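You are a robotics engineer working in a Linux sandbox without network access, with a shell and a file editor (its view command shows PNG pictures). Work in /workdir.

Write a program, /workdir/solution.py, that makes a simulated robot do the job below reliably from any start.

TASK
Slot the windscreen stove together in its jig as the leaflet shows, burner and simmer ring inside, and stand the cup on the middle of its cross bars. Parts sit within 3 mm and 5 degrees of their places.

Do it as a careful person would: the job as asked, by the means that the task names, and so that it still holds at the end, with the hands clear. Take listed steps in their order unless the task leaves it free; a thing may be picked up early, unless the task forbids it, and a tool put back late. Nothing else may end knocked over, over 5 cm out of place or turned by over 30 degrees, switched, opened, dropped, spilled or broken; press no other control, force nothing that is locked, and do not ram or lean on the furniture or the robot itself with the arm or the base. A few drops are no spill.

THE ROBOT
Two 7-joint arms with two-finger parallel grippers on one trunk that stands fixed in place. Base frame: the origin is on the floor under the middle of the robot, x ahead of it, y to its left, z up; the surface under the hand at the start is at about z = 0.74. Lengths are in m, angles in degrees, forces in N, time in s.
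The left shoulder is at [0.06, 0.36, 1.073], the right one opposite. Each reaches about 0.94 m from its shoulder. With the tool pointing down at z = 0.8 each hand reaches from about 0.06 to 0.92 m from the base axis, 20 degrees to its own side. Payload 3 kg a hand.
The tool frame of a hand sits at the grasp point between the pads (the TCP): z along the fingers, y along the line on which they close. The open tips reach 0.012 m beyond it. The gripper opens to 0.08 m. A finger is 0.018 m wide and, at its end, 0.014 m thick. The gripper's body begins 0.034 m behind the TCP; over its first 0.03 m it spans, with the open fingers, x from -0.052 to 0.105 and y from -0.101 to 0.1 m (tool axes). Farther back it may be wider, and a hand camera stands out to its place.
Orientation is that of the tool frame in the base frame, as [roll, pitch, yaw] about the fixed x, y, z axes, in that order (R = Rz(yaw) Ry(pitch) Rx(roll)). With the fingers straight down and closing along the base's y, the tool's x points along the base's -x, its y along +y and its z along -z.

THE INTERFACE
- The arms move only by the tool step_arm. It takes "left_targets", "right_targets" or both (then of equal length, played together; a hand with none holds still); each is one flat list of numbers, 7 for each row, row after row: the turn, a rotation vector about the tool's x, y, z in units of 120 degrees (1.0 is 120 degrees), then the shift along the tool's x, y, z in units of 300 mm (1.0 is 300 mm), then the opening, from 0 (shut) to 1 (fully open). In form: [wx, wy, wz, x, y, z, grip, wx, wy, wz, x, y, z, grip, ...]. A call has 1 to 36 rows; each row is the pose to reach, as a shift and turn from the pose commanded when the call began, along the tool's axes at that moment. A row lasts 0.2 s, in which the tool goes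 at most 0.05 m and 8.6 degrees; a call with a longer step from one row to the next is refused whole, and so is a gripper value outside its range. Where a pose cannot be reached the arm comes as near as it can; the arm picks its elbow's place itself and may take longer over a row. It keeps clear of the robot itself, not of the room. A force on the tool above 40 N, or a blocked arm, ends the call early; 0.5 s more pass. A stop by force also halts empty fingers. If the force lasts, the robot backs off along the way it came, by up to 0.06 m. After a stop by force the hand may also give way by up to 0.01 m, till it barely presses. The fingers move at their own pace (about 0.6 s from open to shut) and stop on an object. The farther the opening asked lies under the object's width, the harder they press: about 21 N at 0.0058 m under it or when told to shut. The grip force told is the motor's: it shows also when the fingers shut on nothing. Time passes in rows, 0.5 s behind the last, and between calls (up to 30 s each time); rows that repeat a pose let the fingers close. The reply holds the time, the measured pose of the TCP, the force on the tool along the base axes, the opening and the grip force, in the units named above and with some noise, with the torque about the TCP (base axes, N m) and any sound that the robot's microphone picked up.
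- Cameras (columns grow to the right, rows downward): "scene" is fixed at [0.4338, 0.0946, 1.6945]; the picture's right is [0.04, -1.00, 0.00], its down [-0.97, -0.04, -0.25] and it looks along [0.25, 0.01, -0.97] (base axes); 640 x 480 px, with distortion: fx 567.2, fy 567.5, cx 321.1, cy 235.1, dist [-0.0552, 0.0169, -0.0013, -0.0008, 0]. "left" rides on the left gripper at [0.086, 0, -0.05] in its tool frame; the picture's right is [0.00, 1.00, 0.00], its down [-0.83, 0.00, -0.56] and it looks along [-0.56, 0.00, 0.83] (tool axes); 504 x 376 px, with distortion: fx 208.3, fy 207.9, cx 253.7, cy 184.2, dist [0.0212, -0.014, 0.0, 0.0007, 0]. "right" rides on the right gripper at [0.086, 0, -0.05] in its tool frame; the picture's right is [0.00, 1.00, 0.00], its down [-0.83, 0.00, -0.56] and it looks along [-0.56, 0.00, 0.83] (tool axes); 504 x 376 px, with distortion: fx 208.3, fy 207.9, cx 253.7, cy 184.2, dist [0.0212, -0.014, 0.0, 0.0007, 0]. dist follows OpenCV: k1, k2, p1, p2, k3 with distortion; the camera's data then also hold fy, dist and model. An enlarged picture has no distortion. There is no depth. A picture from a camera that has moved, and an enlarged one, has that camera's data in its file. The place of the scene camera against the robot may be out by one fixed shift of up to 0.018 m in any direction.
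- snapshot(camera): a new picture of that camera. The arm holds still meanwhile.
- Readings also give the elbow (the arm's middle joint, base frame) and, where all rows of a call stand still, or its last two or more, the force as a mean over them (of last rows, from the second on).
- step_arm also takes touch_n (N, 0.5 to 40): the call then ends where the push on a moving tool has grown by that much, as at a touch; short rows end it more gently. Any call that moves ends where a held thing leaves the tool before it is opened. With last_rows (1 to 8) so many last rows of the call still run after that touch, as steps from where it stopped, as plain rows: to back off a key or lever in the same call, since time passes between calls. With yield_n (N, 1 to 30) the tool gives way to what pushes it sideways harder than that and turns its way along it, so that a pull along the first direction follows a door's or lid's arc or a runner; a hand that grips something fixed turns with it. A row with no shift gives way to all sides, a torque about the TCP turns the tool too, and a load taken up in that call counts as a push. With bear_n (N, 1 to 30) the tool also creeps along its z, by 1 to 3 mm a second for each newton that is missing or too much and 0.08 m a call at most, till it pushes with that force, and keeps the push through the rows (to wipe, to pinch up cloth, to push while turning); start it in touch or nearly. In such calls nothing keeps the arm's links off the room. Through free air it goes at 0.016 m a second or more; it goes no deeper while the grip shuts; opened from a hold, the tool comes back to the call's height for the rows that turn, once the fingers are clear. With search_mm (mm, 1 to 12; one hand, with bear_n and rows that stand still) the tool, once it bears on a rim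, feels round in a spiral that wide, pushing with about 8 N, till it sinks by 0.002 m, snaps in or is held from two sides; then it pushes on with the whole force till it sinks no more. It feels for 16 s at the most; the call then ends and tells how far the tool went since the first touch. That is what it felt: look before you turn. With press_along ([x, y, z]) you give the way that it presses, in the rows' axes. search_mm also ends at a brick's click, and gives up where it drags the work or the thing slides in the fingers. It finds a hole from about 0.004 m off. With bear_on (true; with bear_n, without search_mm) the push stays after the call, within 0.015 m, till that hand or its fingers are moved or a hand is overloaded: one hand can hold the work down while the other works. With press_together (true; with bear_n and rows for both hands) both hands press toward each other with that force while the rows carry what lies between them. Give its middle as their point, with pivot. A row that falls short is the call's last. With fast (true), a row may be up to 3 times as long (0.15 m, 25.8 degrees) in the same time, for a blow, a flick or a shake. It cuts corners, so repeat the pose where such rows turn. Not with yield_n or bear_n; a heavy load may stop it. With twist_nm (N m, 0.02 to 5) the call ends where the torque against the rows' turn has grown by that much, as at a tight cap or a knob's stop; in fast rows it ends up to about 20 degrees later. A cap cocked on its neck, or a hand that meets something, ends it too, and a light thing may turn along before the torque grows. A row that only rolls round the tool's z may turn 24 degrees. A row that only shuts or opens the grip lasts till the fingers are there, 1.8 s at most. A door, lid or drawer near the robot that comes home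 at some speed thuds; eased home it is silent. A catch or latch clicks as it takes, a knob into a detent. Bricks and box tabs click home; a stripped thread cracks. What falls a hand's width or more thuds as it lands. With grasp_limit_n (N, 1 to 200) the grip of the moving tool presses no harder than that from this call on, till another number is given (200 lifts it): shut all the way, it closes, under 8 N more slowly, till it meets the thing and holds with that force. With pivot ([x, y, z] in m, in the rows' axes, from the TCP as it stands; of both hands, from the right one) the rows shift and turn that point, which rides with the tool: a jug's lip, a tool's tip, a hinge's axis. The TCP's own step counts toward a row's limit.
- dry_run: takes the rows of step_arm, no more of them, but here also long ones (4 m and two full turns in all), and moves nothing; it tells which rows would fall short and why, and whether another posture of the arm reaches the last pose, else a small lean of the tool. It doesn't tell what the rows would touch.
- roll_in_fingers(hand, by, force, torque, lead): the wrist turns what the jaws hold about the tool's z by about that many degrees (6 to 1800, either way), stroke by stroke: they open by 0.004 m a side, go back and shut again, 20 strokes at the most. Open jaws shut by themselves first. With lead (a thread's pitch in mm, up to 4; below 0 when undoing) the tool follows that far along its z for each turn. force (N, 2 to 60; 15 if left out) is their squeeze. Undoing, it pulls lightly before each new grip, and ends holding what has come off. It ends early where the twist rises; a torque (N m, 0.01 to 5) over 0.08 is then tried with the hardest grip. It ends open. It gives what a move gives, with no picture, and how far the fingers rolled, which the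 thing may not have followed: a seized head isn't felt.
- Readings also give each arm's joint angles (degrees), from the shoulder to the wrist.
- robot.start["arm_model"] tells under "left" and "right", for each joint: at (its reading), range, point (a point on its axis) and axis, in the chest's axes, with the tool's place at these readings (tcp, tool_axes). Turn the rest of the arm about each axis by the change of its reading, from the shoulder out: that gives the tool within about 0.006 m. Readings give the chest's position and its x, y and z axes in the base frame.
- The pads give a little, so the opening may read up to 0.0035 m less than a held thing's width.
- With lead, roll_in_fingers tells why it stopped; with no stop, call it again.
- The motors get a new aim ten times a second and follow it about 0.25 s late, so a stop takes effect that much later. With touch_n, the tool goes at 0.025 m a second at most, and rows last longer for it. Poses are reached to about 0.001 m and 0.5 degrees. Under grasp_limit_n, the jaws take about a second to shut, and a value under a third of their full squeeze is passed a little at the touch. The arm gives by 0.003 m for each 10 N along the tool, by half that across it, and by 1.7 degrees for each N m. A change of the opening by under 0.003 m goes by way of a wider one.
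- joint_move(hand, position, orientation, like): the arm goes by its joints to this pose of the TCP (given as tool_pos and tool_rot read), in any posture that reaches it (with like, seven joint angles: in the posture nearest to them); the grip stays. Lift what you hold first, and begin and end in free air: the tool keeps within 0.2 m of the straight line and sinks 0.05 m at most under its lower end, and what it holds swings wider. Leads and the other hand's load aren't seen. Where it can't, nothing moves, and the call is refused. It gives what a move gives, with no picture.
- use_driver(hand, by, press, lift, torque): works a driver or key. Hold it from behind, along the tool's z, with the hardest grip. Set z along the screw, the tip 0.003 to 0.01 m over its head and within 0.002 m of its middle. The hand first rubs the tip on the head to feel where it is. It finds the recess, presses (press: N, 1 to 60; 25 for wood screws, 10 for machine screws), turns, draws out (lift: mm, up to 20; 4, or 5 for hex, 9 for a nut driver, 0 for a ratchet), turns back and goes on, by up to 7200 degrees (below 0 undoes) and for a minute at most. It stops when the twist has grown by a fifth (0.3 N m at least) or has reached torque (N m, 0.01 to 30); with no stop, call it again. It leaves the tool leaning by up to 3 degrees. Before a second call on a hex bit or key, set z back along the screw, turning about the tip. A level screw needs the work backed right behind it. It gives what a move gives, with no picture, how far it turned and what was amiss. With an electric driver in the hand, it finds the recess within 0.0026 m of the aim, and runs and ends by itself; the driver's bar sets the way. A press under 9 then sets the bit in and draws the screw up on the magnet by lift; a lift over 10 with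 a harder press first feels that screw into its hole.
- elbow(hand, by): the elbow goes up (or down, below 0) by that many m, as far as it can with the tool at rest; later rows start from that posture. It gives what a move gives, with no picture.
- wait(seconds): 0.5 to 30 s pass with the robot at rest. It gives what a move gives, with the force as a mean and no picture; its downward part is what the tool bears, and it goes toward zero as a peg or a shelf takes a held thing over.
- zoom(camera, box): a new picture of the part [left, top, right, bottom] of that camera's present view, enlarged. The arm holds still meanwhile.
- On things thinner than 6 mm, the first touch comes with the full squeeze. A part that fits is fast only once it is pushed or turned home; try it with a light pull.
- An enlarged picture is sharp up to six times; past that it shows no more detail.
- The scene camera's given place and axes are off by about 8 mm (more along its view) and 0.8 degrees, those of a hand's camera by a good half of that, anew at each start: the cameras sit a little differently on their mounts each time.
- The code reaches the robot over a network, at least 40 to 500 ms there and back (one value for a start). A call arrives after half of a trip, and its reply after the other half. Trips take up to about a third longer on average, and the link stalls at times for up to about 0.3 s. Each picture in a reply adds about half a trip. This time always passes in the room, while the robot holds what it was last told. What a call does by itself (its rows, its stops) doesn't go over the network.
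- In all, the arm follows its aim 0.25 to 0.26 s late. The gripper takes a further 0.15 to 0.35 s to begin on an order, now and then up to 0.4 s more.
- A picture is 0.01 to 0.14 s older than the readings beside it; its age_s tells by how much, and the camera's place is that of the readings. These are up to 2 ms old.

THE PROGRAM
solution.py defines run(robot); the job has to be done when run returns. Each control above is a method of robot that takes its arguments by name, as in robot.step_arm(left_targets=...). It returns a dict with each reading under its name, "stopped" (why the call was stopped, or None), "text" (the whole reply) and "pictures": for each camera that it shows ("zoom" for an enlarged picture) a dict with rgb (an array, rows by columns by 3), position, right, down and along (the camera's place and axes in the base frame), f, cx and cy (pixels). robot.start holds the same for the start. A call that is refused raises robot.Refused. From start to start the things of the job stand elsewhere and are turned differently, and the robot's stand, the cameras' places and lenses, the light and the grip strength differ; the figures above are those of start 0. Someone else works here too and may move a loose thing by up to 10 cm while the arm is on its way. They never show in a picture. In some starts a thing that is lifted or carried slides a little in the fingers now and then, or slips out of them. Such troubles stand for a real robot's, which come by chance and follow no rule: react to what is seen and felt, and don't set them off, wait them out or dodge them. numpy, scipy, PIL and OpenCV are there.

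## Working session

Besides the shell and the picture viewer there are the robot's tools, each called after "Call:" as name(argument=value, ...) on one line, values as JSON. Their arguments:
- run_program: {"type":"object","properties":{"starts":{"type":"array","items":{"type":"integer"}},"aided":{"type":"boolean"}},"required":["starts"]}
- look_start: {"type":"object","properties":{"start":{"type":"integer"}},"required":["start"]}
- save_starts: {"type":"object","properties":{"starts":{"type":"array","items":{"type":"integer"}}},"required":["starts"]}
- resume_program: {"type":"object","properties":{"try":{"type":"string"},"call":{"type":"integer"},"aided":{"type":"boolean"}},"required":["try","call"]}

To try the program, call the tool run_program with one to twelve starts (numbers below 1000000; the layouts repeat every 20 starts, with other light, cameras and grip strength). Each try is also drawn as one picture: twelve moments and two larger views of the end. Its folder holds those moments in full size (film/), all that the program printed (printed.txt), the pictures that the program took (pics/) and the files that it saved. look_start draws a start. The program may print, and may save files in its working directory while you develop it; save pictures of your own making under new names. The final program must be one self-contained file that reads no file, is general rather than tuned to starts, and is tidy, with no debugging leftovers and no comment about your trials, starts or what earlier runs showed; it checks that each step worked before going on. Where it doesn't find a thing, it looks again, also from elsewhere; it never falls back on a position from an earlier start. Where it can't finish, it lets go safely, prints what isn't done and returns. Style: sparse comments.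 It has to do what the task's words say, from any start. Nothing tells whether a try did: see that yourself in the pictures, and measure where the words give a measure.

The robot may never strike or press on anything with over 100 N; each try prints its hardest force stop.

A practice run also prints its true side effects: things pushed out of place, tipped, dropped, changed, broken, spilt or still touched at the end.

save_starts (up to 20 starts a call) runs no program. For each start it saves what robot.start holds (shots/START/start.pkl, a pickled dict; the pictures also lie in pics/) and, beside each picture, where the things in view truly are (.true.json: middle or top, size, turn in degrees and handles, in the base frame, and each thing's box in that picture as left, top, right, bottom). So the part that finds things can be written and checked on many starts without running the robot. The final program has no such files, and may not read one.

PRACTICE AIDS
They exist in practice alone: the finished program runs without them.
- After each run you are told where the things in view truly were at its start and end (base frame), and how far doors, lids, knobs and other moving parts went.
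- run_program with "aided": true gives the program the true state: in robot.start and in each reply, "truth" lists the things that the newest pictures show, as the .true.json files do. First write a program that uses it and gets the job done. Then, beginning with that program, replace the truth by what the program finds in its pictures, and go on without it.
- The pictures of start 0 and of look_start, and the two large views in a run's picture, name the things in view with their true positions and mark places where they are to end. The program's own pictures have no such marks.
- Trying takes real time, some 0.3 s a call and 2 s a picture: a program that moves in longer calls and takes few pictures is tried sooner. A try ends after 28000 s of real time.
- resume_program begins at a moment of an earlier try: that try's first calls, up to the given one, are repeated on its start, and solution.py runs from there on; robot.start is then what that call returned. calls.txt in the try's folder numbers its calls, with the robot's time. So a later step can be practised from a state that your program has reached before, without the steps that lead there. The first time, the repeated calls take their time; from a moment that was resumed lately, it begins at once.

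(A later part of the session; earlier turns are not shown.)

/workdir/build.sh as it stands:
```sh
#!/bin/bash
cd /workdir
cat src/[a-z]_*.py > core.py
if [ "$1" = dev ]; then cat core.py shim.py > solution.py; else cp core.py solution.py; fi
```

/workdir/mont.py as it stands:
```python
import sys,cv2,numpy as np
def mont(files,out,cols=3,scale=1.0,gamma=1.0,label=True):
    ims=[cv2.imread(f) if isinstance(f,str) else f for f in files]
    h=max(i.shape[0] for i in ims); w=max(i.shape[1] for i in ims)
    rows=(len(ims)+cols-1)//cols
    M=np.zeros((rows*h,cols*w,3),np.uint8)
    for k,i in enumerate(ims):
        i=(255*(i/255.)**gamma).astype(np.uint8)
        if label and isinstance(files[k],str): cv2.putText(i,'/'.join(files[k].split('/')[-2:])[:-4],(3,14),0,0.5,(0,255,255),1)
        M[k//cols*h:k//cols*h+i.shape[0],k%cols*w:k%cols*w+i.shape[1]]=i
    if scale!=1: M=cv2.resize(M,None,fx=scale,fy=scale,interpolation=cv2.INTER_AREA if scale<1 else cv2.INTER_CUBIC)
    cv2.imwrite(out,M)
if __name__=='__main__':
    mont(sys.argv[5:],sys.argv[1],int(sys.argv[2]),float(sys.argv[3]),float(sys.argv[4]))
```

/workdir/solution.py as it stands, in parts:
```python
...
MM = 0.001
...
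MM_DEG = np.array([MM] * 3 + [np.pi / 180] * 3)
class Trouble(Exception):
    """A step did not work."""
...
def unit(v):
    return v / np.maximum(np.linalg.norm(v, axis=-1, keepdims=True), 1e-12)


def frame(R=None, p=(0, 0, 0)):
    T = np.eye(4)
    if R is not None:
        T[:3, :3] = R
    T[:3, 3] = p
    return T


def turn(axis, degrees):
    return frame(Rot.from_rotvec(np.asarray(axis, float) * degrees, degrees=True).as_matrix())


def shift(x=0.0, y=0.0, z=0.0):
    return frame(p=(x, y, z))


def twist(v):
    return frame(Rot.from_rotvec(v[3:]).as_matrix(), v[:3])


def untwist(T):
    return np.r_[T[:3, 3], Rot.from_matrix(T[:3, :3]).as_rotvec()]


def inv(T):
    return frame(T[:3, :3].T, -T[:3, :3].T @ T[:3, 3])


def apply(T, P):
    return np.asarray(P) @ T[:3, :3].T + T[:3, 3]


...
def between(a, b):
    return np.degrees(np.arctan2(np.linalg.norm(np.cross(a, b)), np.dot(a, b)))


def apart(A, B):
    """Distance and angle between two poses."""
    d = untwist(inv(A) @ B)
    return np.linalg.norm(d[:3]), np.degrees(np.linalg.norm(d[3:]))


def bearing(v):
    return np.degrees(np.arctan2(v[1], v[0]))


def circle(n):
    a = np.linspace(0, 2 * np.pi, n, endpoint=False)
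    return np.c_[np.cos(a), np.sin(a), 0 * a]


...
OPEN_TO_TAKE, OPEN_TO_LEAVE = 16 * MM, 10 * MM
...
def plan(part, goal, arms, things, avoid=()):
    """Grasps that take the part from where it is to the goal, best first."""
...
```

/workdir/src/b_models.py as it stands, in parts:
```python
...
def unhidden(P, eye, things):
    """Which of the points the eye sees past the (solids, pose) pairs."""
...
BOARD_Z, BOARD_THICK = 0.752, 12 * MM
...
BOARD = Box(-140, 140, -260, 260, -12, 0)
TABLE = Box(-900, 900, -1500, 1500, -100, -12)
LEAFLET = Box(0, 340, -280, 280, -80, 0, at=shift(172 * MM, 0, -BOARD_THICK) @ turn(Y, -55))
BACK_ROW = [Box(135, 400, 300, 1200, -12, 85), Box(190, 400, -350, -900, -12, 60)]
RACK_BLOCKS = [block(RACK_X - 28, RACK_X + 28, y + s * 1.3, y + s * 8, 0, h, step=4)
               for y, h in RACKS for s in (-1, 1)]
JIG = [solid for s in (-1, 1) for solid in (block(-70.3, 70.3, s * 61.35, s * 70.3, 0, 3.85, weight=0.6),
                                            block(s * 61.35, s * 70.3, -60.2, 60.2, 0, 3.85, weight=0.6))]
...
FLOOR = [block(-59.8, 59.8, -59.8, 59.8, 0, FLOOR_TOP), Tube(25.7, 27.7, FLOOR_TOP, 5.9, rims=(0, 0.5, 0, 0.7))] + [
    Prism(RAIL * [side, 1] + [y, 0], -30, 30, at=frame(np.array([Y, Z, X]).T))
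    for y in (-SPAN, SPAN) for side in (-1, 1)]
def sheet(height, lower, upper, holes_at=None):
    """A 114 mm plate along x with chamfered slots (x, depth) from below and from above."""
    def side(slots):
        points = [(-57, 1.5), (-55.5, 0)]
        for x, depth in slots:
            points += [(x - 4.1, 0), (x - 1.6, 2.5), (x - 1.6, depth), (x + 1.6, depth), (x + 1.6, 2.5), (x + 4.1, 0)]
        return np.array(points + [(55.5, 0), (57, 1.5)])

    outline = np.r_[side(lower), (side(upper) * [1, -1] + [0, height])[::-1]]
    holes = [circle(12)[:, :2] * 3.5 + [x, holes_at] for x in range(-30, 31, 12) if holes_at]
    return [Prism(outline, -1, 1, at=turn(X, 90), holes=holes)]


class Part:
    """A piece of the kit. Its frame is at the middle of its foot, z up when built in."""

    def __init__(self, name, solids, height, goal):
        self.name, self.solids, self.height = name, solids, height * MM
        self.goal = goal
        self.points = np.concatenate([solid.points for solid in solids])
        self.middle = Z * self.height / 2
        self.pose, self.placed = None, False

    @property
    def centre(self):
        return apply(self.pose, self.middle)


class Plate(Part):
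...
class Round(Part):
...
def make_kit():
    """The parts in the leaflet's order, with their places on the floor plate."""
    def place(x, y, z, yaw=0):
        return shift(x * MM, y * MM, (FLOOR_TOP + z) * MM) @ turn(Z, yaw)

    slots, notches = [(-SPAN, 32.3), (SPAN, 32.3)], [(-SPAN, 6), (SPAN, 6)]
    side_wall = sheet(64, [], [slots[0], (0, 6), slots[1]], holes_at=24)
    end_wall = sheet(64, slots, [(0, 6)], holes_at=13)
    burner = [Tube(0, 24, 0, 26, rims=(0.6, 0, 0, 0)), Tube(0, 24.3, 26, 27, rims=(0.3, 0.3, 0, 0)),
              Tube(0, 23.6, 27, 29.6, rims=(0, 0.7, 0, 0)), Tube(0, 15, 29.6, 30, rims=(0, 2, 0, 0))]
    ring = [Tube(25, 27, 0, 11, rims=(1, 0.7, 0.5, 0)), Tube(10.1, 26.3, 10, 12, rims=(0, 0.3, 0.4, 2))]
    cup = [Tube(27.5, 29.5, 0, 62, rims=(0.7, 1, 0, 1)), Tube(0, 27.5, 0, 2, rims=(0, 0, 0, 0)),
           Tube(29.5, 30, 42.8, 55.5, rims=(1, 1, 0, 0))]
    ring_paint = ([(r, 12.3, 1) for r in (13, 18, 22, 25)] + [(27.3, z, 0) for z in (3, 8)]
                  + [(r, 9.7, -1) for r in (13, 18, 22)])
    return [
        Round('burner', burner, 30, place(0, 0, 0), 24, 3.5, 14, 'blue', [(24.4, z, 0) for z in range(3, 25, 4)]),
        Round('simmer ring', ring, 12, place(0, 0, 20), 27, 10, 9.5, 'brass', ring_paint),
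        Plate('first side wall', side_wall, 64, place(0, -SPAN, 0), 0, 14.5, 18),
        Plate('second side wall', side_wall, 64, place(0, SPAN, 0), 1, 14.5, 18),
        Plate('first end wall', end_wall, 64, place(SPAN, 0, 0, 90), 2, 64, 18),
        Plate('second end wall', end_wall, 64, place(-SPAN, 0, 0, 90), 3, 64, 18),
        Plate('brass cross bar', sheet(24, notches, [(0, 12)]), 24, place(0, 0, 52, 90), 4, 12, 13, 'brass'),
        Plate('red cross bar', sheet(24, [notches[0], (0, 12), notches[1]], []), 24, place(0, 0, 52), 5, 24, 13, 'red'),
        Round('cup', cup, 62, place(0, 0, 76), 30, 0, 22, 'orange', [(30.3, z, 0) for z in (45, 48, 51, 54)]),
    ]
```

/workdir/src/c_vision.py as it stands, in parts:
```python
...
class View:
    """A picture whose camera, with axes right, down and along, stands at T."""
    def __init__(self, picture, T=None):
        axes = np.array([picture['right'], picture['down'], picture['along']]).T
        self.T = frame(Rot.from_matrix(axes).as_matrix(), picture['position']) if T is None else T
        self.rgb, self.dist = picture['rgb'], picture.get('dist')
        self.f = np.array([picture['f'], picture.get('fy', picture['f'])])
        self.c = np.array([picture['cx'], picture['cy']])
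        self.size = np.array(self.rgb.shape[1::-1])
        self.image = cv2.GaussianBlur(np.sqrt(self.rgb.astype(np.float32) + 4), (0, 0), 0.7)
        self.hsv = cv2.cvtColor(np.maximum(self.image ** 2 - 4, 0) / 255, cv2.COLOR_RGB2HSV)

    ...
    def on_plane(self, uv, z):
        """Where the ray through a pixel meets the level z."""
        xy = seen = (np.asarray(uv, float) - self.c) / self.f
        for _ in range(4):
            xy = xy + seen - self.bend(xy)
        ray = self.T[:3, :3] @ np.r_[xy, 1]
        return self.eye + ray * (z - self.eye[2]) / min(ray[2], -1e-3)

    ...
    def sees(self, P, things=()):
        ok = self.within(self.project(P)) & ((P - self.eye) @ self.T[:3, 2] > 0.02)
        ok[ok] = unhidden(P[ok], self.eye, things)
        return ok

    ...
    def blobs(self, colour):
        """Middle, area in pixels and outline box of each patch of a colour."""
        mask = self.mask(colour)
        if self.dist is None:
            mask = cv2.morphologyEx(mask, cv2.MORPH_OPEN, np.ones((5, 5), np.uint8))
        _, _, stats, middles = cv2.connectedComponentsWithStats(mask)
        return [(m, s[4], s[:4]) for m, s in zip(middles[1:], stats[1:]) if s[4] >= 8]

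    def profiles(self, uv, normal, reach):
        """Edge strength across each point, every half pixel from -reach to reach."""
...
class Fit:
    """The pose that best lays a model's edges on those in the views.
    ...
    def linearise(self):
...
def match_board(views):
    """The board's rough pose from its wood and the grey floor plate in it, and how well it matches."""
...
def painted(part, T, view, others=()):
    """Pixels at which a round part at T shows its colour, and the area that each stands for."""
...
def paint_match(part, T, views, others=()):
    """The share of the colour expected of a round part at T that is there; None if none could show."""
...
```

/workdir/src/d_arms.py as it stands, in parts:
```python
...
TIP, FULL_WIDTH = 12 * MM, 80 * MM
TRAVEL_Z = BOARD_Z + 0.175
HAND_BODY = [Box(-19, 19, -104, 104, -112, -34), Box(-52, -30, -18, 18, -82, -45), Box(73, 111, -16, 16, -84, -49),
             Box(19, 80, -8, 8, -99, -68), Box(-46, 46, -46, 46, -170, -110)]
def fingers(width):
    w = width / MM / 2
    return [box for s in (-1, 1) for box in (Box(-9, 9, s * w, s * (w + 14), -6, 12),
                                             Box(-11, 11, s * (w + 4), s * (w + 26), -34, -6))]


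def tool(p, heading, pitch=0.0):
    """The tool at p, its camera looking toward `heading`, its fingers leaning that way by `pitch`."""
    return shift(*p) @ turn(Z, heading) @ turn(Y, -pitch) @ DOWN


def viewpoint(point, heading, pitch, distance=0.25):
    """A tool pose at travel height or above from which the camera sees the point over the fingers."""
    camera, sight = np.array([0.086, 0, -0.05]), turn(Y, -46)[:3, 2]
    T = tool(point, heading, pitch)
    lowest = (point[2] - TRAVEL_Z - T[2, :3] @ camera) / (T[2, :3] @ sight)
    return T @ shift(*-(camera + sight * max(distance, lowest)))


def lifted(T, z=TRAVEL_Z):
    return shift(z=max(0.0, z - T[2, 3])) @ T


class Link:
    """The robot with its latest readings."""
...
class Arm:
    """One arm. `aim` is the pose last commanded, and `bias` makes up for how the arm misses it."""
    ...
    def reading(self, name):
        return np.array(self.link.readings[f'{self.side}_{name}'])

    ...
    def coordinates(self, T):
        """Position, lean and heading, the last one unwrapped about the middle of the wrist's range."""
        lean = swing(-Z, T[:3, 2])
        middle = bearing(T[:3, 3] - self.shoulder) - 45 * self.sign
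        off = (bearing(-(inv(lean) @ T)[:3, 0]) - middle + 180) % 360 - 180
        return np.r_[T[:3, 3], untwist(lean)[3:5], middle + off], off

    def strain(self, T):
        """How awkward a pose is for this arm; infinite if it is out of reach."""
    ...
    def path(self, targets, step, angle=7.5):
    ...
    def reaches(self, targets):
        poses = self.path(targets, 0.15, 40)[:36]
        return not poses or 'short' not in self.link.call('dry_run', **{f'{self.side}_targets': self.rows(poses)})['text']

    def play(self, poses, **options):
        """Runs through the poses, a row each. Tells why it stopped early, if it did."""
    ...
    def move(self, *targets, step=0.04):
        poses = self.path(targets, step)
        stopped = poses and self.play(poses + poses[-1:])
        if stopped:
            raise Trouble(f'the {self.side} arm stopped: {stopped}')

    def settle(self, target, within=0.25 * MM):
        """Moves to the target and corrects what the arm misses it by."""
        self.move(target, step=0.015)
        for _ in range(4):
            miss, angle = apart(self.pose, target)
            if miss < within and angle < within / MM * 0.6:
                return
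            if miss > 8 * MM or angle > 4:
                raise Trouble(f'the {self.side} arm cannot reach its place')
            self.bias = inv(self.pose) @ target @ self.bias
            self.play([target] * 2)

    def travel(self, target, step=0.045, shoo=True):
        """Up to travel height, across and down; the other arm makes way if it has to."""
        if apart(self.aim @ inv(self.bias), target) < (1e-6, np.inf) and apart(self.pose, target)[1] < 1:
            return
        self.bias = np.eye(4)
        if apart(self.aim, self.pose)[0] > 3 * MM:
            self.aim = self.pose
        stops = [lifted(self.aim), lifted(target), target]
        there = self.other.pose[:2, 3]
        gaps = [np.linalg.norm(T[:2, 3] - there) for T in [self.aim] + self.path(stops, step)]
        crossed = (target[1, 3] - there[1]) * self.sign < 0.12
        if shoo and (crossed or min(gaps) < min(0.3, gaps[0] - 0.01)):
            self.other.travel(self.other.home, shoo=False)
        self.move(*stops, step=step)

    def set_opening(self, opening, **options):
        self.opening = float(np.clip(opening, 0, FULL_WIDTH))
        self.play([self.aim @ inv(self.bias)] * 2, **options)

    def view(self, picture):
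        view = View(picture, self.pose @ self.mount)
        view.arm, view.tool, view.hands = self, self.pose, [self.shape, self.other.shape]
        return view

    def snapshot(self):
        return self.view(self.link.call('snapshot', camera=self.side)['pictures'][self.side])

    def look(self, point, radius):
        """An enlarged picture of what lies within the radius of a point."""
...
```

View /workdir/tmp/a.png

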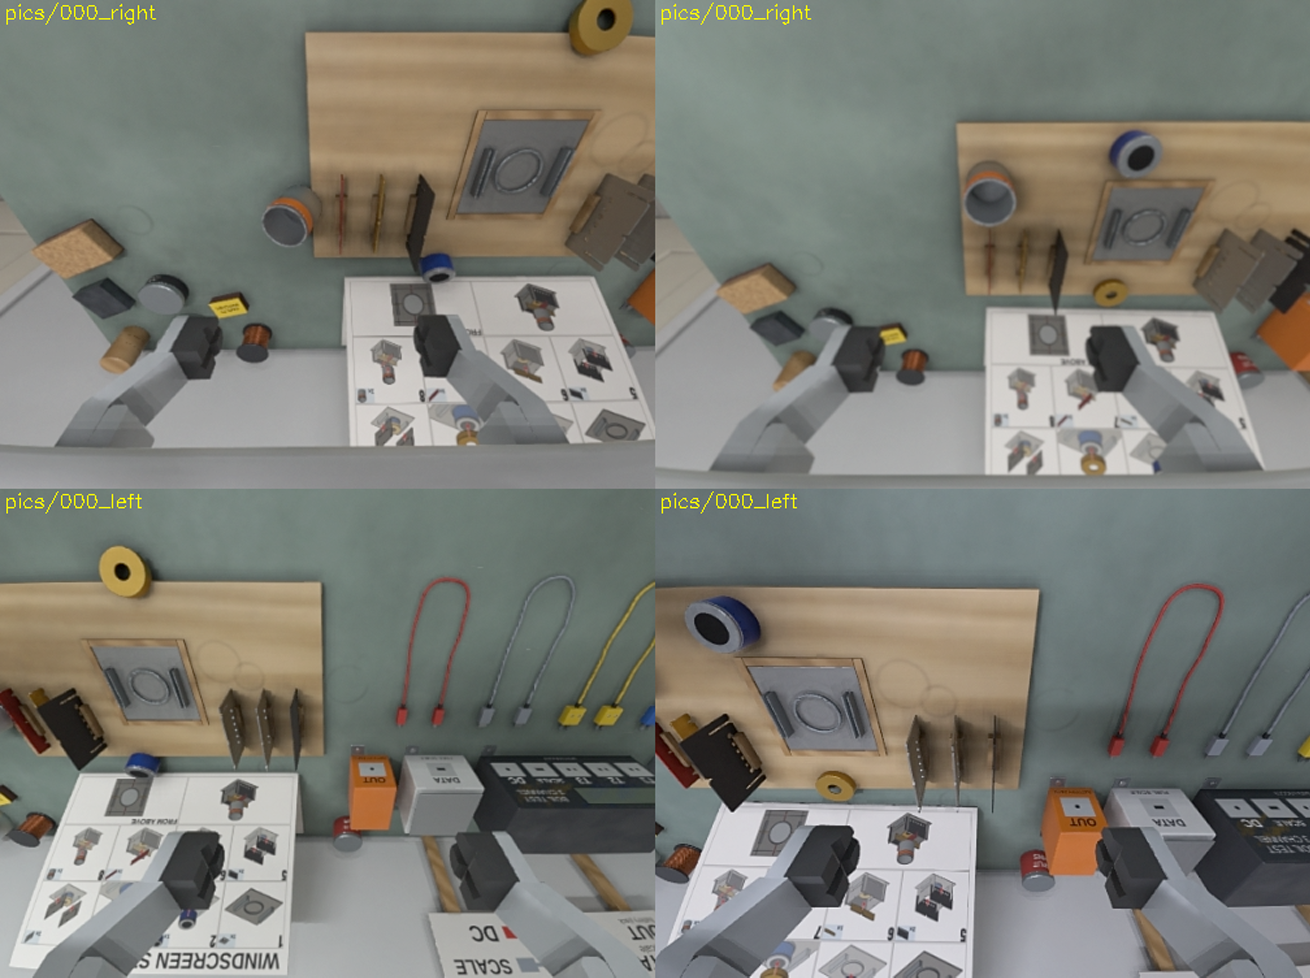

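```bash
cd /workdir && python3 - <<'EOF'
s=open('src/c_vision.py').read()
s=s.replace("""        self.size = np.array(self.rgb.shape[1::-1])
""","""        self.size, self.hands = np.array(self.rgb.shape[1::-1]), []
""")
s=s.replace("ok[ok] = unhidden(P[ok], self.eye, things)","ok[ok] = unhidden(P[ok], self.eye, [*things, *self.hands])")
open('src/c_vision.py','w').write(s)
s=open('src/d_arms.py').read()
s=s.replace("""        view.arm, view.tool, view.hands = self, self.pose, [self.shape, self.other.shape]
""","""        view.arm, view.tool = self, self.pose
        view.hands = [(HAND_BODY[:1] + fingers(self.width), self.pose),
                      (HAND_BODY + fingers(self.other.width), self.other.pose)]
""")
s=s.replace("""    @property
    def shape(self):
        return HAND_BODY + fingers(self.width), self.pose

""","")
s=s.replace("""        if apart(self.aim @ inv(self.bias), target) < (1e-6, np.inf) and apart(self.pose, target)[1] < 1:
            return
""","""        if np.allclose(self.aim, target @ self.bias, atol=1e-5):
            return
""")
open('src/d_arms.py','w').write(s)
EOF
cat > src/f_scene.py <<'EOF'
# ---------------------------------------------------------------- finding things

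class Bench:
    """What is known of the board and the parts, and the ways to find it out."""
    SEEN = 0.5

    def __init__(self, robot):
        self.link = Link(robot)
        self.arms = left, right = Arm(self.link, 'left'), Arm(self.link, 'right')
        left.other, right.other = right, left
        self.kit = make_kit()
        self.board = self.floor = None
        self.overviews = [View(picture) for picture in robot.start['pictures'].values()]

    def screens(self, *without):
        """What may hide a part."""
        parts = [(p.solids, p.pose) for p in self.kit if p.pose is not None and p not in without]
        return [(RACK_BLOCKS + JIG, self.board), (FLOOR, self.floor)] + parts

    def obstacles(self, *without):
        return [([BOARD, TABLE], self.board), ([LEAFLET] + BACK_ROW, self.board)] + self.screens(*without)

    def surveys(self):
        """Ever more wide pictures of the table, first from where the cameras are."""
        yield [arm.snapshot() for arm in self.arms]
        for x, y, heading in ((0.5, 0.2, 0), (0.35, 0.25, 0), (0.6, 0.4, -70), (0.45, 0.25, 60)):
            views = []
            for arm in self.arms:
                arm.travel(tool((x, y * arm.sign, TRAVEL_Z + 0.12), heading * arm.sign, -10))
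                views.append(arm.snapshot())
            yield views

    def find_board(self):
        first = [View(self.link.robot.start['pictures'][arm.side]) for arm in self.arms]
        for views in itertools.chain([first], self.surveys()):
            self.board, match = match_board(views)
            if match > 0.4 and self.calibrate():
                self.floor = self.board
                for part in self.kit:
                    part.pose = self.board @ part.rack if isinstance(part, Plate) else None
                return
        raise Trouble('the jig was not found')

    def calibrate(self):
        """Finds the board's pose and the mounts of both hand cameras from views all round the jig."""
        fits, spread = [], (9, 9, 4, 1, 1, 2.5)
        for arm in self.arms:
            for heading, pitch in ((0, 14), (-90, 0), (-50, -14), (35, 6), (-50, 12)):
                centre = self.board[:3, 3]
                stand = viewpoint(centre, heading * arm.sign, pitch, 0.4 if pitch == 12 else 0.25)
                if np.isfinite(arm.strain(stand)):
                    arm.travel(stand)
                    fit = Fit([arm.look(centre, 0.085)], FLOOR + JIG, self.board, spread)
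                    if fit.score > self.SEEN and not any(f.score > self.SEEN for f in fits):
                        self.board, spread = shift(*fit.T[:2, 3], BOARD_Z) @ turn(Z, bearing(fit.T[:3, 0])), (5, 5, 4, 1, 1, 1)
                    fits.append(fit)
        views = [fit.views[0] for fit in fits]
        board, mounts = self.board, {arm: arm.mount for arm in self.arms}
        scale = np.array([[20, 20, 3, 0.03, 0.03, 5]] + [[3, 3, 3, 0.4, 0.4, 0.4]] * 2) * MM_DEG

        def poses(x):
            B, *M = (twist(v) for v in x.reshape(3, 6) * scale)
            return board @ B, {arm: mounts[arm] @ m for arm, m in zip(self.arms, M)}

        def residuals(x):
            B, M = poses(x)
            return np.concatenate([x] + [W @ untwist(seen @ inv(view.tool @ M[view.arm]) @ B) for view, seen, W in found])

        for last in (False, True):
            noise = np.diag((np.array([0.1, 0.1, 0.1, 0.05, 0.05, 0.05]) * MM_DEG) ** 2)
            found = [(fit.views[0], inv(fit.T) @ fit.views[0].T, np.linalg.inv(np.linalg.cholesky(fit.covariance + noise)))
                     for fit in fits if fit.score > self.SEEN]
            if any(sum(view.arm is arm for view, _, _ in found) < 3 for arm in self.arms):
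                return False
            self.board, fitted = poses(least_squares(residuals, np.zeros(18), loss='cauchy', f_scale=3).x)
            for view in views:
                view.T = view.tool @ fitted[view.arm]
            if not last:
                fits = [Fit([view], FLOOR + JIG, self.board, (2, 2, 2, 0.6, 0.6, 0.6)) for view in views]
        for arm in self.arms:
            arm.mount = fitted[arm]
        return True

    def rests(self, part, centre):
        """Poses in which a round part can stand at a spot: on the board, on the table, or on both."""
        p, r = apply(inv(self.board), centre) * [1, 1, 0], part.width / 2
        over = (np.abs(p) - BOARD.hi)[:2]
        out = np.r_[np.sign(p[:2]) * (unit(np.maximum(over, 0)) if over.min() > 0 else over == over.max()), 0]
        beyond = np.linalg.norm(over) if over.min() > 0 else over.max()
        tilt = 0.3
        for _ in range(3):
            tilt = np.arcsin(BOARD_THICK / (r + np.clip(beyond - part.height / 2 * np.sin(tilt), 0, r)))
        lean = turn(np.cross(Z, out), np.degrees(tilt))
        rise = r * np.sin(tilt) + part.height / 2 * np.cos(tilt) - BOARD_THICK
        edge = r + part.height / 2 * np.sin(tilt)
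        options = [(beyond, shift(*p)), (r - beyond, shift(*p[:2], -BOARD_THICK)),
                   (max(-beyond, beyond - edge), shift(*p[:2], rise) @ lean @ shift(*-part.middle))]
        return [self.board @ T for off, T in sorted(options, key=lambda o: o[0]) if off < 8 * MM]

    def sightings(self, part, view):
        """Poses at which patches of its colour suggest a round part, each with a cost."""
        level, found = BOARD_Z + part.paint[:, 2].mean(), []
        for middle, area, _ in sorted(view.blobs(part.colour), key=lambda blob: -blob[1])[:25]:
            centre = spot = view.on_plane(middle, level)
            x, y, _ = apply(inv(self.board), spot)
            if not -0.5 < x < 0.28 or abs(y) > 0.6:
                continue
            for _ in range(3):
                T = self.rests(part, centre)[0]
                uv, weights = painted(part, T, view)
                if len(uv) < 5:
                    break
                centre = centre + spot - view.on_plane(np.average(uv, 0, weights), level)
            else:
                depth = (centre - view.eye) @ view.T[:3, 2]
                expected = weights.sum() * 7e-4 * view.f.prod() * np.linalg.norm(centre - view.eye) / depth ** 3
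                ratio = np.log(area / expected)
                if -2.2 < ratio < 1:
                    found.append((abs(ratio) + 2 * (x > 0.18), self.rests(part, centre)[0]))
        return found

    def guesses(self, part):
        """Poses at which to look for a part: where it was, then wherever its colour shows."""
        last, tried = part.pose, []
        if last is not None:
            yield last
        if isinstance(part, Plate):
            return
        for views in itertools.chain([self.overviews] * (last is None), self.surveys()):
            found = [s for view in views for s in self.sightings(part, view)]
            found.sort(key=lambda s: s[0] + (0 if last is None else apart(last, s[1])[0] / 0.15))
            fresh = 0
            for _, T in found:
                if fresh < 2 and all(apart(T, old)[0] > 0.03 for old in tried):
                    fresh += 1
                    tried.append(T)
                    yield T

    def stands(self, part, T):
        """An arm and two of its poses that show a part at T well from different sides."""
        centre, screens = apply(T, part.middle), self.screens(part)
        P = apply(T, part.points[::len(part.points) // 60] * 0.9 + part.middle * 0.1)
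        best = (np.inf, None, None)
        for arm in self.arms:
            options = []
            for heading, pitch in itertools.product(range(-100, 101, 20), (2, 14, -12)):
                stand = viewpoint(centre, heading, pitch)
                cost = 0.5 * arm.strain(stand) + abs(pitch) / 40 + abs(heading) / 200
                if np.isfinite(cost):
                    eye = (stand @ arm.mount)[:3, 3]
                    cost += 5 * (1 - unhidden(P, eye, screens).mean())
                    cost += isinstance(part, Plate) * 2 * (1 - abs(unit(eye - centre) @ T[:3, 1]))
                    options.append((cost, heading, stand))
            for a, b in itertools.combinations(options, 2):
                cost = a[0] + b[0] + abs(b[1] - a[1] - 80) / 30
                if cost < best[0]:
                    best = (cost, arm, (a[2], b[2]) if arm.sign > 0 else (b[2], a[2]))
        return best[1:]

    def study(self, part, T):
        """The part's pose if a close look from two sides shows it near T."""
        arm, stands = self.stands(part, T)
        views, starts = [], [T]
        for stand in stands or ():
            arm.travel(stand)
            views.append(arm.look(apply(starts[-1], part.middle), part.reach + 0.02))
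            if isinstance(part, Round):
                near = [(cost + apart(T, S)[0] / 0.03, S) for cost, S in self.sightings(part, views[-1])]
                starts += [min(near, key=lambda s: s[0])[1]] if near else []
        if not views:
            return None
        others = self.screens(part)
        if isinstance(part, Plate):
            fit = Fit(views, part.solids, T, (3, 0.7, 0.7, 2, 0.5, 0.7), others=others)
            return fit.T if fit.score > self.SEEN else None
        centre = np.mean([apply(S, part.middle) for S in starts[1:] or starts], 0)
        fits = [Fit(views, part.solids, S, (5, 5, 3, 6, 6, 0), S @ shift(*part.middle), others)
                for S in [T] * (T is part.pose) + self.rests(part, centre)]
        fit = max(fits, key=lambda f: f.score)
        paint = paint_match(part, fit.T, views, others)
        return fit.T if fit.score > self.SEEN and (paint is None or paint > 0.2) else None

    def find(self, part):
        for T in self.guesses(part):
            pose = self.study(part, T)
            if pose is not None:
                part.pose = pose
                return
        raise Trouble(f'the {part.name} was not found')


EOF
cat > src/g_job.py <<'EOF'
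# ---------------------------------------------------------------- the job

class Job(Bench):

    def choose(self, part, goal, avoid=(), without=()):
        """The best grasp whose poses the arm says it reaches."""
        for grasp in itertools.islice(plan(part, goal, self.arms, self.obstacles(part, *without), avoid), 12):
            take, put = part.pose @ grasp.take, goal @ grasp.put
            if grasp.arm.reaches([lifted(take), take, lifted(take), lifted(put), put]):
                return grasp
        return None

    def holding(self, arm, part):
        return -4 * MM < arm.width - part.width < 2.5 * MM and arm.width > 0.4 * MM

    def pick(self, part, grasp):
        arm = grasp.arm
        up = frame(p=part.pose[:3, 2] * (part.depth + 0.02))
        arm.opening = min(part.width + OPEN_TO_TAKE, FULL_WIDTH)
        arm.travel(lifted(up @ part.pose @ grasp.take))
        arm.feel(up @ part.pose @ grasp.take)
        view = arm.look(part.centre, part.reach)
        fit = Fit([view], part.solids, part.pose, (1, 1, 1, 1, 1, 0.3), others=self.screens(part))
        if fit.score < 0.4:
            raise Trouble(f'the {part.name} is no longer where it was')
        target = part.pose @ grasp.take
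        arm.settle(up @ target, 0.5 * MM)
        arm.feel(target, 3 * MM)
        arm.settle(target, 0.5 * MM)
        arm.set_opening(0)
        if not self.holding(arm, part):
            raise Trouble(f'the fingers missed the {part.name}')
        held = inv(arm.pose) @ part.pose
        arm.move(shift(z=0.02) @ target, step=5 * MM)
        return held

    def watch(self, arm):
        """Sets the other arm where its camera sees the stove from the side."""
        arm.other.travel(viewpoint(self.floor[:3, 3] + Z * 0.06, 50 * arm.sign, 12, 0.42), shoo=False)

    def measure(self, arm, part, held, spread):
        """How the part sits in the fingers."""
        centre = apply(arm.pose @ held, part.middle)
        views = [eye.look(centre, part.reach + 5 * MM) for eye in self.arms]
        sigma = (spread, 0.5, spread, 0.7, 1.5 * spread, 0.5)
        fit = Fit(views, part.solids, arm.pose @ held, sigma, arm.pose, self.screens(part))
        if fit.score < self.SEEN or not self.holding(arm, part):
            raise Trouble(f'the {part.name} is not in the fingers as it should be')
        return inv(arm.pose) @ fit.T

    def lower(self, arm, part, held, goal, entry):
        """Lowers the part by touch, from over `entry` into `goal`. Tells how far it stays above that."""
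        top = part.sinks + 5 * MM
        heights = np.r_[np.arange(top, max(part.sinks - 5 * MM, 4 * MM), -1 * MM),
                        np.arange(part.sinks - 5 * MM, 4 * MM, -2.5 * MM), np.arange(4 * MM, -3 * MM, -0.7 * MM)]
        for stage in np.array_split(heights, 1 + len(heights) // 36):
            poses = [frame(p=entry * np.clip(h / max(part.sinks, MM), 0, 1) + Z * h) @ goal @ inv(held) for h in stage]
            if arm.play(poses, touch_n=6):
                break
        return (arm.pose @ held)[2, 3] - goal[2, 3]

    def put(self, part, grasp, held, goal, entry):
        arm = grasp.arm
        goal = goal @ grasp.put @ inv(grasp.take)

        def over(gap):
            return frame(p=entry + Z * (part.sinks + gap)) @ goal @ inv(held)

        arm.travel(lifted(over(0.02)), step=0.035)
        self.watch(arm)
        for _ in range(3):
            arm.move(over(0.02), step=0.02)
            held = self.measure(arm, part, held, 4)
            arm.settle(over(5 * MM))
            held = self.measure(arm, part, held, 1.5)
            arm.settle(over(5 * MM))
            if self.lower(arm, part, held, goal, entry) < 1.5 * MM:
                break
            arm.move(shift(z=part.sinks + 5 * MM - (arm.pose @ held)[2, 3] + goal[2, 3]) @ arm.pose, step=5 * MM)
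        else:
            raise Trouble(f'the {part.name} does not go in')
        part.pose = arm.pose @ held
        arm.set_opening(part.width + OPEN_TO_LEAVE)
        arm.move(shift(z=0.03) @ arm.pose, step=6 * MM)
        arm.move(lifted(arm.pose))

    def inspect(self, part, goal):
        """Whether a part that was let go sits at its goal."""
        views = [arm.look(apply(goal, part.middle), part.reach + 0.01) for arm in self.arms]
        sigma = (1.5, 1.5, 1.5, 2.5, 2.5, 0 if isinstance(part, Round) else 1)
        fit = Fit(views, part.solids, part.pose, sigma, part.pose @ shift(*part.middle), self.screens(part))
        if fit.score < self.SEEN:
            return False
        part.pose = fit.T
        off = np.linalg.norm(part.centre - apply(goal, part.middle))
        return off < 2.5 * MM and between(part.pose[:3, 2], Z) < 4

    def target(self, part):
        """The part's goal, and the shift at which it meets the tops of the parts that take it."""
        goal = self.floor @ part.goal
        tops = [apply(p.pose, Z * p.height) - apply(self.floor @ p.goal, Z * p.height) for p in part.rests_on]
        entry = np.mean(tops, 0) * [1, 1, 0] if tops else np.zeros(3)
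        return (frame(p=entry) @ goal, np.zeros(3)) if isinstance(part, Round) else (goal, entry)

    def build_in(self, part):
        self.find(part)
        goal, entry = self.target(part)
        grasp = self.choose(part, goal)
        if grasp is None:
            raise Trouble(f'there is no way to take the {part.name}')
        held = self.pick(part, grasp)
        self.put(part, grasp, held, goal, entry)
        if not self.inspect(part, goal):
            raise Trouble(f'the {part.name} does not sit in its place')
        part.placed = True

    def work(self):
        self.find_board()
        if self.board[1, 3] < 0:
            first, second = self.kit[4:6]
            first.goal, second.goal = second.goal, first.goal
        for part in reversed(self.kit[1:]):
            if isinstance(part, Round):
                self.find(part)
        for part in self.kit:
            self.build_in(part)


def run(robot):
    job = Job(robot)
    try:
        job.work()
        for arm in job.arms:
            arm.travel(arm.home, shoo=False)
    except Trouble as trouble:
        print(trouble)
EOF
python3 - <<'EOF'
s=open('/workdir/src/d_arms.py').read()
s=s.replace('''    def settle(self''','''    def feel(self, target, step=5 * MM):
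        """Moves slowly, and stops at a touch."""
        stopped = self.play(self.path([target], step), touch_n=6)
        if stopped:
            raise Trouble(f'the {self.side} hand met something: {stopped}')

    def settle(self''')
open('/workdir/src/d_arms.py','w').write(s)
s=open('/workdir/src/b_models.py').read()
s=s.replace("self.pose, self.placed = None, False","self.pose, self.placed, self.rests_on = None, False, []")
s=s.replace("    return [\n        Round('burner'","    kit = [\n        Round('burner'")
s=s.rstrip('\n')+'''
    for k, below in ((1, [0]), (4, [2, 3]), (5, [2, 3]), (6, [2, 3]), (7, [4, 5]), (8, [6, 7])):
        kit[k].rests_on = [kit[i] for i in below]
    return kit


'''
open('/workdir/src/b_models.py','w').write(s)
EOF
cat > shim.py <<'EOF'


# ================================================================ dev shim
import pickle, time, traceback, sys
np.set_printoptions(precision=2, suppress=True, linewidth=220)
_LOG = open('log.txt', 'w'); _S = dict(n=0, fit=0, job=None, depth=0, t0=time.time())
def log(*a):
    print(f"[{_S['n']:3d}]" + ' ' * _S['depth'], *a, file=_LOG, flush=True)
def _f(v): return '[' + ' '.join(f'{x:.2f}' for x in v) + ']'
def _rel(T):
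    j = _S['job']; B = j.board if j and j.board is not None else np.eye(4)
    return _f(untwist(inv(B) @ T) / MM_DEG)
_call = Link.call
def _call2(self, name, **kw):
    r = _call(self, name, **kw); _S['n'] += 1
    if name == 'step_arm':
        side = 'left' if 'left_targets' in kw else 'right'
        opts = {k: v for k, v in kw.items() if 'targets' not in k}
        if r['stopped'] or opts or 'sound' in r['text'] or 'short' in r['text']:
            extra = [l for l in r['text'].split('\n') if not any(l.startswith(p) for p in ('left_', 'right_', 'chest', 't:'))]
            log(name, side, len(kw[side + '_targets']) // 7, opts, 'F', r[side + '_ft_force'], 'w', r[side + '_width'], 't', r['t'], extra)
    if name == 'dry_run' and 'short' in r['text']: log('dry', r['text'][:250])
    if 'truth' in r:
        for t in r['truth']:
            if 'centre' in t and not any(k in t['name'] for k in ('plug', 'board')):
                key = (t['name'], tuple(t['centre']), t['tilt'])
                if key not in _S.setdefault('seen', set()):
                    _S['seen'].add(key); log('   TRUTH', t['name'], t['centre'], t['tilt'], t['yaw'])
    return r
Link.call = _call2
_fit = Fit.__init__
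def _fit2(self, views, solids, start, sigma, about=None, others=()):
    _fit(self, views, solids, start, sigma, about, others)
    _S['fit'] += 1; k = _S['fit']; who = sys._getframe(1).f_code.co_qualname.split('.')[1 if '.' in sys._getframe(1).f_code.co_qualname else 0]
    ims = []; per = []
    for v in views:
        im = cv2.resize(v.rgb[..., ::-1], None, fx=1.5, fy=1.5, interpolation=cv2.INTER_CUBIC)
        im = (255 * (im / 255.) ** 0.75).astype(np.uint8)
        for view, uv, normal, J, W in self.linearise():
            if view is v:
                G = v.profiles(uv, normal, 4)
                pk = G[:, 1:-1] * (G[:, 1:-1] >= G[:, :-2]) * (G[:, 1:-1] > G[:, 2:])
                good = pk[:, 5:10].max(1) > self.FAINT; per.append(f'{(good * W).sum() / max(W.sum(), 1e-9):.2f}/{len(W)}')
                for p, g in zip(uv, good):
                    cv2.circle(im, tuple(np.round((p * 1.5 + .25) * 16).astype(int)), 14, (0, 255, 0) if g else (0, 0, 255), -1, cv2.LINE_AA, 4)
        cv2.putText(im, f'{k} {who} {self.score:.2f}', (3, 16), 0, 0.6, (0, 255, 255), 2); ims.append(im)
    cv2.imwrite(f'f{k:03d}.jpg', np.hstack(ims), [cv2.IMWRITE_JPEG_QUALITY, 85])
    vs = [dict(rgb=v.rgb, T=v.T, f=v.f, c=v.c, dist=v.dist, tool=getattr(v, 'tool', None), side=getattr(getattr(v, 'arm', None), 'side', None),
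               hands=[([(b.lo, b.hi) for b in s], T) for s, T in v.hands]) for v in views]
    j = _S['job']
    pickle.dump(dict(views=vs, start=start, sigma=sigma, about=about, T=self.T, who=who, board=j.board, floor=j.floor,
                     part=next((i for i, p in enumerate(j.kit) if p.solids is solids), None), poses=[p.pose for p in j.kit]), open(f'f{k:03d}.pkl', 'wb'))
    if who != 'calibrate' or self.score < 0.65:
        log(f'fit{k} {who} {self.score:.2f}', *per, 'd', _f(self.x * self.sigma / MM_DEG), 'at', _rel(self.T))
Fit.__init__ = _fit2
def _wrap(cls, name, show=None, enter=True):
    f = getattr(cls, name)
    def g(self, *a, **k):
        if enter: log(name, *[x.name for x in a if isinstance(x, Part)])
        _S['depth'] += enter
        try: r = f(self, *a, **k)
        except Trouble as e:
            if not hasattr(e, 'told'): e.told = 1; log('TROUBLE', e)
            raise
        finally: _S['depth'] -= enter
        if show: log(name, '->', show(self, r, *a))
        return r
    setattr(cls, name, g)
for _n in SHIM_STEPS if 'SHIM_STEPS' in globals() else ('find', 'pick', 'put', 'build_in', 'set_aside', 'recover', 'hand_over', 'right_up', 'check'):
    if hasattr(Job, _n): _wrap(Job, _n)
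_wrap(Job, 'calibrate', lambda s, r: (r, _f(untwist(s.board) / MM_DEG), *[_f(untwist(inv(inv(frame(Rot.from_euler('xyz', s.link.robot.start[a.side + '_tool_rot'], degrees=True).as_matrix(), s.link.robot.start[a.side + '_tool_pos'])) @ a.lens.T) @ a.mount) / MM_DEG) for a in s.arms]), False)
_wrap(Job, 'choose', lambda s, g, p, goal, *a: g and f"{g.arm.side} h{g.arm.coordinates(p.pose @ g.take)[0][5]:.0f}/{g.arm.coordinates(goal @ g.put)[0][5]:.0f} pitch {between(-Z, g.take[:3, 2]):.0f} tip {_f((apply(g.take, [0, 0, TIP]) - Z * p.height) / MM)}", False)
_wrap(Job, 'lower', lambda s, r, arm, part, held, goal, *a: f'gap {r / MM:.2f} off {_f(untwist(inv(goal) @ arm.pose @ held) / MM_DEG)}', False)
_wrap(Job, 'inspect', lambda s, r, *a: r, False)
_wrap(Job, 'holding', lambda s, r, arm, part: f'{r} {arm.width / MM:.1f} {arm.reading("gripper_force")}', False)
_settle = Arm.settle
def _settle2(self, target, *a, **k):
    n = _S['n']; _settle(self, target, *a, **k)
    log('settle', _S['n'] - n, _f(untwist(inv(target) @ self.pose) / MM_DEG), 'bias', _f(untwist(self.bias) / MM_DEG))
Arm.settle = _settle2
_init = Job.__init__
def _init2(self, robot):
    _S['job'] = self; _init(self, robot)
Job.__init__ = _init2
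_run = run
def run(robot):
    try: _run(robot)
    except Exception: log(traceback.format_exc()); print(traceback.format_exc()[-600:])
    j = _S['job']; log('END real', round(time.time() - _S['t0']), 'sim', j.link.readings['t'], [p.name for p in j.kit if not p.placed])
EOF
./build.sh dev; python3 -c "import ast;ast.parse(open('solution.py').read())"
```

```text
(no output)
```

Call:
run_program(starts=[10], aided=true)

```text
start 10: the program ran to its end; ended at 3 s after 1 calls; force stops 0; side effects: none; picture: runs/009_start10/film.png
truly, at the start (base frame, m): blue jet burner middle [0.525, 0.116, 0.767], turned 150.0 degrees; brass simmer ring middle [0.55, 0.293, 0.758], turned -76.0 degrees; silver side wall middle [0.705, 0.161, 0.784], turned 0.0 degrees; silver side wall middle [0.705, 0.211, 0.784], turned 0.0 degrees; black end wall middle [0.705, 0.259, 0.784], turned 0.0 degrees; black end wall middle [0.705, -0.081, 0.784], turned 0.0 degrees; brass cross bar middle [0.705, -0.13, 0.764], turned 0.0 degrees; red cross bar middle [0.705, -0.18, 0.764], turned 0.0 degrees; orange banded cup middle [0.526, -0.116, 0.783], turned -115.0 degrees; stove floor plate middle [0.645, 0.04, 0.76], turned -90.0 degrees; slot stove project board middle [0.645, 0.04, 0.752], turned -90.0 degrees; red lead middle [0.584, 0.46, 0.743]; red plug middle [0.702, 0.43, 0.746], turned -90.0 degrees
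truly, at the end (base frame, m): blue jet burner middle [0.525, 0.116, 0.767], turned 150.0 degrees; brass simmer ring middle [0.55, 0.293, 0.758], turned -76.0 degrees; silver side wall middle [0.705, 0.161, 0.784], turned 0.0 degrees; silver side wall middle [0.705, 0.211, 0.784], turned 0.0 degrees; black end wall middle [0.705, 0.259, 0.784], turned 0.0 degrees; black end wall middle [0.705, -0.081, 0.784], turned 0.0 degrees; brass cross bar middle [0.705, -0.13, 0.764], turned 0.0 degrees; red cross bar middle [0.705, -0.18, 0.764], turned 0.0 degrees; orange banded cup middle [0.526, -0.116, 0.783], turned -115.0 degrees; red lead middle [0.584, 0.46, 0.743]; red plug middle [0.702, 0.43, 0.746], turned -90.0 degrees
   ~~~~~~~~~^^^^^^^^^^^^^^^^^^^
  File "solution.py", line 668, in move
    stopped = poses and self.play(poses + poses[-1:])
                        ~~~~~~~~~^^^^^^^^^^^^^^^^^^^^
  File "solution.py", line 659, in play
    stopped = self.link.call('step_arm', **{f'{self.side}_targets': self.rows(poses[:n])}, **options)['stopped']
              ~~~~~~~~~~~~~~^^^^^^^^^^^^^^^^^^^^^^^^^^^^^^^^^^^^^^^^^^^^^^^^^^^^^^^^^^^^^^^^^^^^^^^^^
  File "solution.py", line 1150, in _call2
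    key = (t['name'], tuple(t['centre']), t['tilt'])
                                          ~^^^^^^^^
KeyError: 'tilt'
```

```bash
cd /workdir && sed -i "s/if 'centre' in t and not any/if 'tilt' in t and not any/" shim.py && ./build.sh dev
```

```text
(no output)
```

Call:
run_program(starts=[10], aided=true)

```text
start 10: the program ran to its end; ended at 75 s after 39 calls; force stops 0; side effects: none; picture: runs/010_start10/film.png
truly, at the start (base frame, m): blue jet burner middle [0.525, 0.116, 0.767], turned 150.0 degrees; brass simmer ring middle [0.55, 0.293, 0.758], turned -76.0 degrees; silver side wall middle [0.705, 0.161, 0.784], turned 0.0 degrees; silver side wall middle [0.705, 0.211, 0.784], turned 0.0 degrees; black end wall middle [0.705, 0.259, 0.784], turned 0.0 degrees; black end wall middle [0.705, -0.081, 0.784], turned 0.0 degrees; brass cross bar middle [0.705, -0.13, 0.764], turned 0.0 degrees; red cross bar middle [0.705, -0.18, 0.764], turned 0.0 degrees; orange banded cup middle [0.526, -0.116, 0.783], turned -115.0 degrees; stove floor plate middle [0.645, 0.04, 0.76], turned -90.0 degrees; slot stove project board middle [0.645, 0.04, 0.752], turned -90.0 degrees; red lead middle [0.584, 0.46, 0.743]; red plug middle [0.702, 0.43, 0.746], turned -90.0 degrees
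truly, at the end (base frame, m): blue jet burner middle [0.586, 0.154, 0.767], turned 151.0 degrees; brass simmer ring middle [0.55, 0.293, 0.758], turned -76.0 degrees; silver side wall middle [0.705, 0.161, 0.784], turned 0.0 degrees; silver side wall middle [0.705, 0.211, 0.784], turned 0.0 degrees; black end wall middle [0.705, 0.259, 0.784], turned 0.0 degrees; black end wall middle [0.705, -0.081, 0.784], turned 0.0 degrees; brass cross bar middle [0.705, -0.13, 0.764], turned 0.0 degrees; red cross bar middle [0.705, -0.18, 0.764], turned 0.0 degrees; orange banded cup middle [0.526, -0.116, 0.783], turned -115.0 degrees; stove floor plate middle [0.645, 0.04, 0.76], turned -90.0 degrees; slot stove project board middle [0.645, 0.04, 0.752], turned -90.0 degrees; red lead middle [0.584, 0.46, 0.743]; red plug middle [0.702, 0.43, 0.746], turned -90.0 degrees; windscreen stove leaflet middle [0.914, 0.037, 0.873], turned -92.0 degrees; red plug middle [0.702, 0.49, 0.746], turned -90.0 degrees
the burner is no longer where it was
```

```bash
cd /workdir; cat runs/010_start10/log.txt; cat > fm.sh <<'EOF'
#!/bin/bash
# fm.sh rundir cols scale fits...
d=$1; c=$2; s=$3; shift 3; f=""
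for k in "$@"; do f="$f $(printf '%s/f%03d.jpg' $d $k)"; done
python3 mont.py tmp/a.png $c $s 1 $f
EOF
chmod +x fm.sh; ls runs/010_start10
```

```text
[  1]    TRUTH blue jet burner [0.525, 0.116, 0.767] 0 150.0
[  1]    TRUTH brass simmer ring [0.55, 0.293, 0.758] 0 -76.0
[  1]    TRUTH silver side wall [0.705, 0.161, 0.784] 2 0.0
[  1]    TRUTH silver side wall [0.705, 0.211, 0.784] 2 0.0
[  1]    TRUTH black end wall [0.705, 0.259, 0.784] 2 0.0
[  1]    TRUTH black end wall [0.705, -0.081, 0.784] 2 0.0
[  1]    TRUTH brass cross bar [0.705, -0.13, 0.764] 0 0.0
[  1]    TRUTH red cross bar [0.705, -0.18, 0.764] 0 0.0
[  1]    TRUTH orange banded cup [0.526, -0.116, 0.783] 0 -115.0
[  2]    TRUTH stove floor plate [0.645, 0.04, 0.76] 0 -90.0
[  4]    TRUTH windscreen stove leaflet [0.914, 0.037, 0.873] 0 -92.0
[  4]    TRUTH tin of split pins [0.995, 0.35, 0.766] 0 -104.0
[ 15]    TRUTH yellow match box [0.895, -0.375, 0.748] 0 -75.0
[ 15]    TRUTH spool of copper wire [0.985, -0.34, 0.764] 0 -76.0
[ 22] calibrate -> (True, '[644.96 40.30 751.50 -0.00 0.00 -0.14]', '[7.02 -1.88 7.23 0.53 -0.13 -0.11]', '[8.06 -1.26 7.57 -0.37 0.07 0.31]')
[ 22] find cup
[ 23]     TRUTH cork sanding block [0.765, -0.57, 0.756] 0 -67.0
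[ 26]  fit21 study 0.64 0.66/306 0.59/304 d [-1.06 -0.36 -0.37 -0.79 1.21 0.00] at [-119.79 -156.94 -0.36 -0.79 1.21 0.00]
[ 26] find simmer ring
[ 30]  fit22 study 0.75 0.70/281 0.78/279 d [1.06 -0.88 0.29 0.08 0.45 0.00] at [-95.58 253.07 0.29 0.08 0.45 -0.00]
[ 30]  fit23 study 0.31 0.31/297 0.28/277 d [1.15 -1.02 -0.47 3.07 -11.44 0.00] at [-94.25 250.49 0.01 -23.23 -11.22 2.63]
[ 30] build_in burner
[ 30]  find burner
[ 35]   fit24 study 0.81 0.81/277 0.77/280 d [1.72 0.47 0.02 0.41 0.69 0.00] at [-120.41 75.41 0.03 0.41 0.69 0.00]
[ 36]  choose -> left h-75/-60 pitch 0 tip [0.00 0.00 -14.00]
[ 36]  pick burner
[ 38]   step_arm left 23 {'touch_n': 6} F [-0.2, 0.0, 0.4] w 0.0641 t 74.5 ["left joints allow a turn about the tool's z of: [200.0, -210.0]"]
[ 38]      TRUTH blue jet burner [0.586, 0.154, 0.767] 0 151.0
[ 39]   fit25 pick 0.04 0.04/257 d [-2.40 0.52 -0.42 -0.32 -1.36 0.00] at [-122.81 75.93 -0.36 0.09 -0.67 -0.00]
[ 39]   TROUBLE the burner is no longer where it was
[ 39] END real 86 sim 74.5 ['burner', 'simmer ring', 'first side wall', 'second side wall', 'first end wall', 'second end wall', 'brass cross bar', 'red cross bar', 'cup']
calls.txt
f001.jpg
f001.pkl
f002.jpg
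f002.pkl
f003.jpg
f003.pkl
f004.jpg
f004.pkl
f005.jpg
f005.pkl
f006.jpg
f006.pkl
f007.jpg
f007.pkl
f008.jpg
f008.pkl
f009.jpg
f009.pkl
f010.jpg
f010.pkl
f011.jpg
f011.pkl
f012.jpg
f012.pkl
f013.jpg
f013.pkl
f014.jpg
f014.pkl
f015.jpg
f015.pkl
f016.jpg
f016.pkl
f017.jpg
f017.pkl
f018.jpg
f018.pkl
f019.jpg
f019.pkl
f020.jpg
f020.pkl
f021.jpg
f021.pkl
f022.jpg
f022.pkl
f023.jpg
f023.pkl
f024.jpg
f024.pkl
f025.jpg
f025.pkl
film
film.png
log.txt
pics
printed.txt
solution.py
```

```bash
cd /workdir && ./fm.sh runs/010_start10 1 0.9 21 22 24
```

```text
(no output)
```

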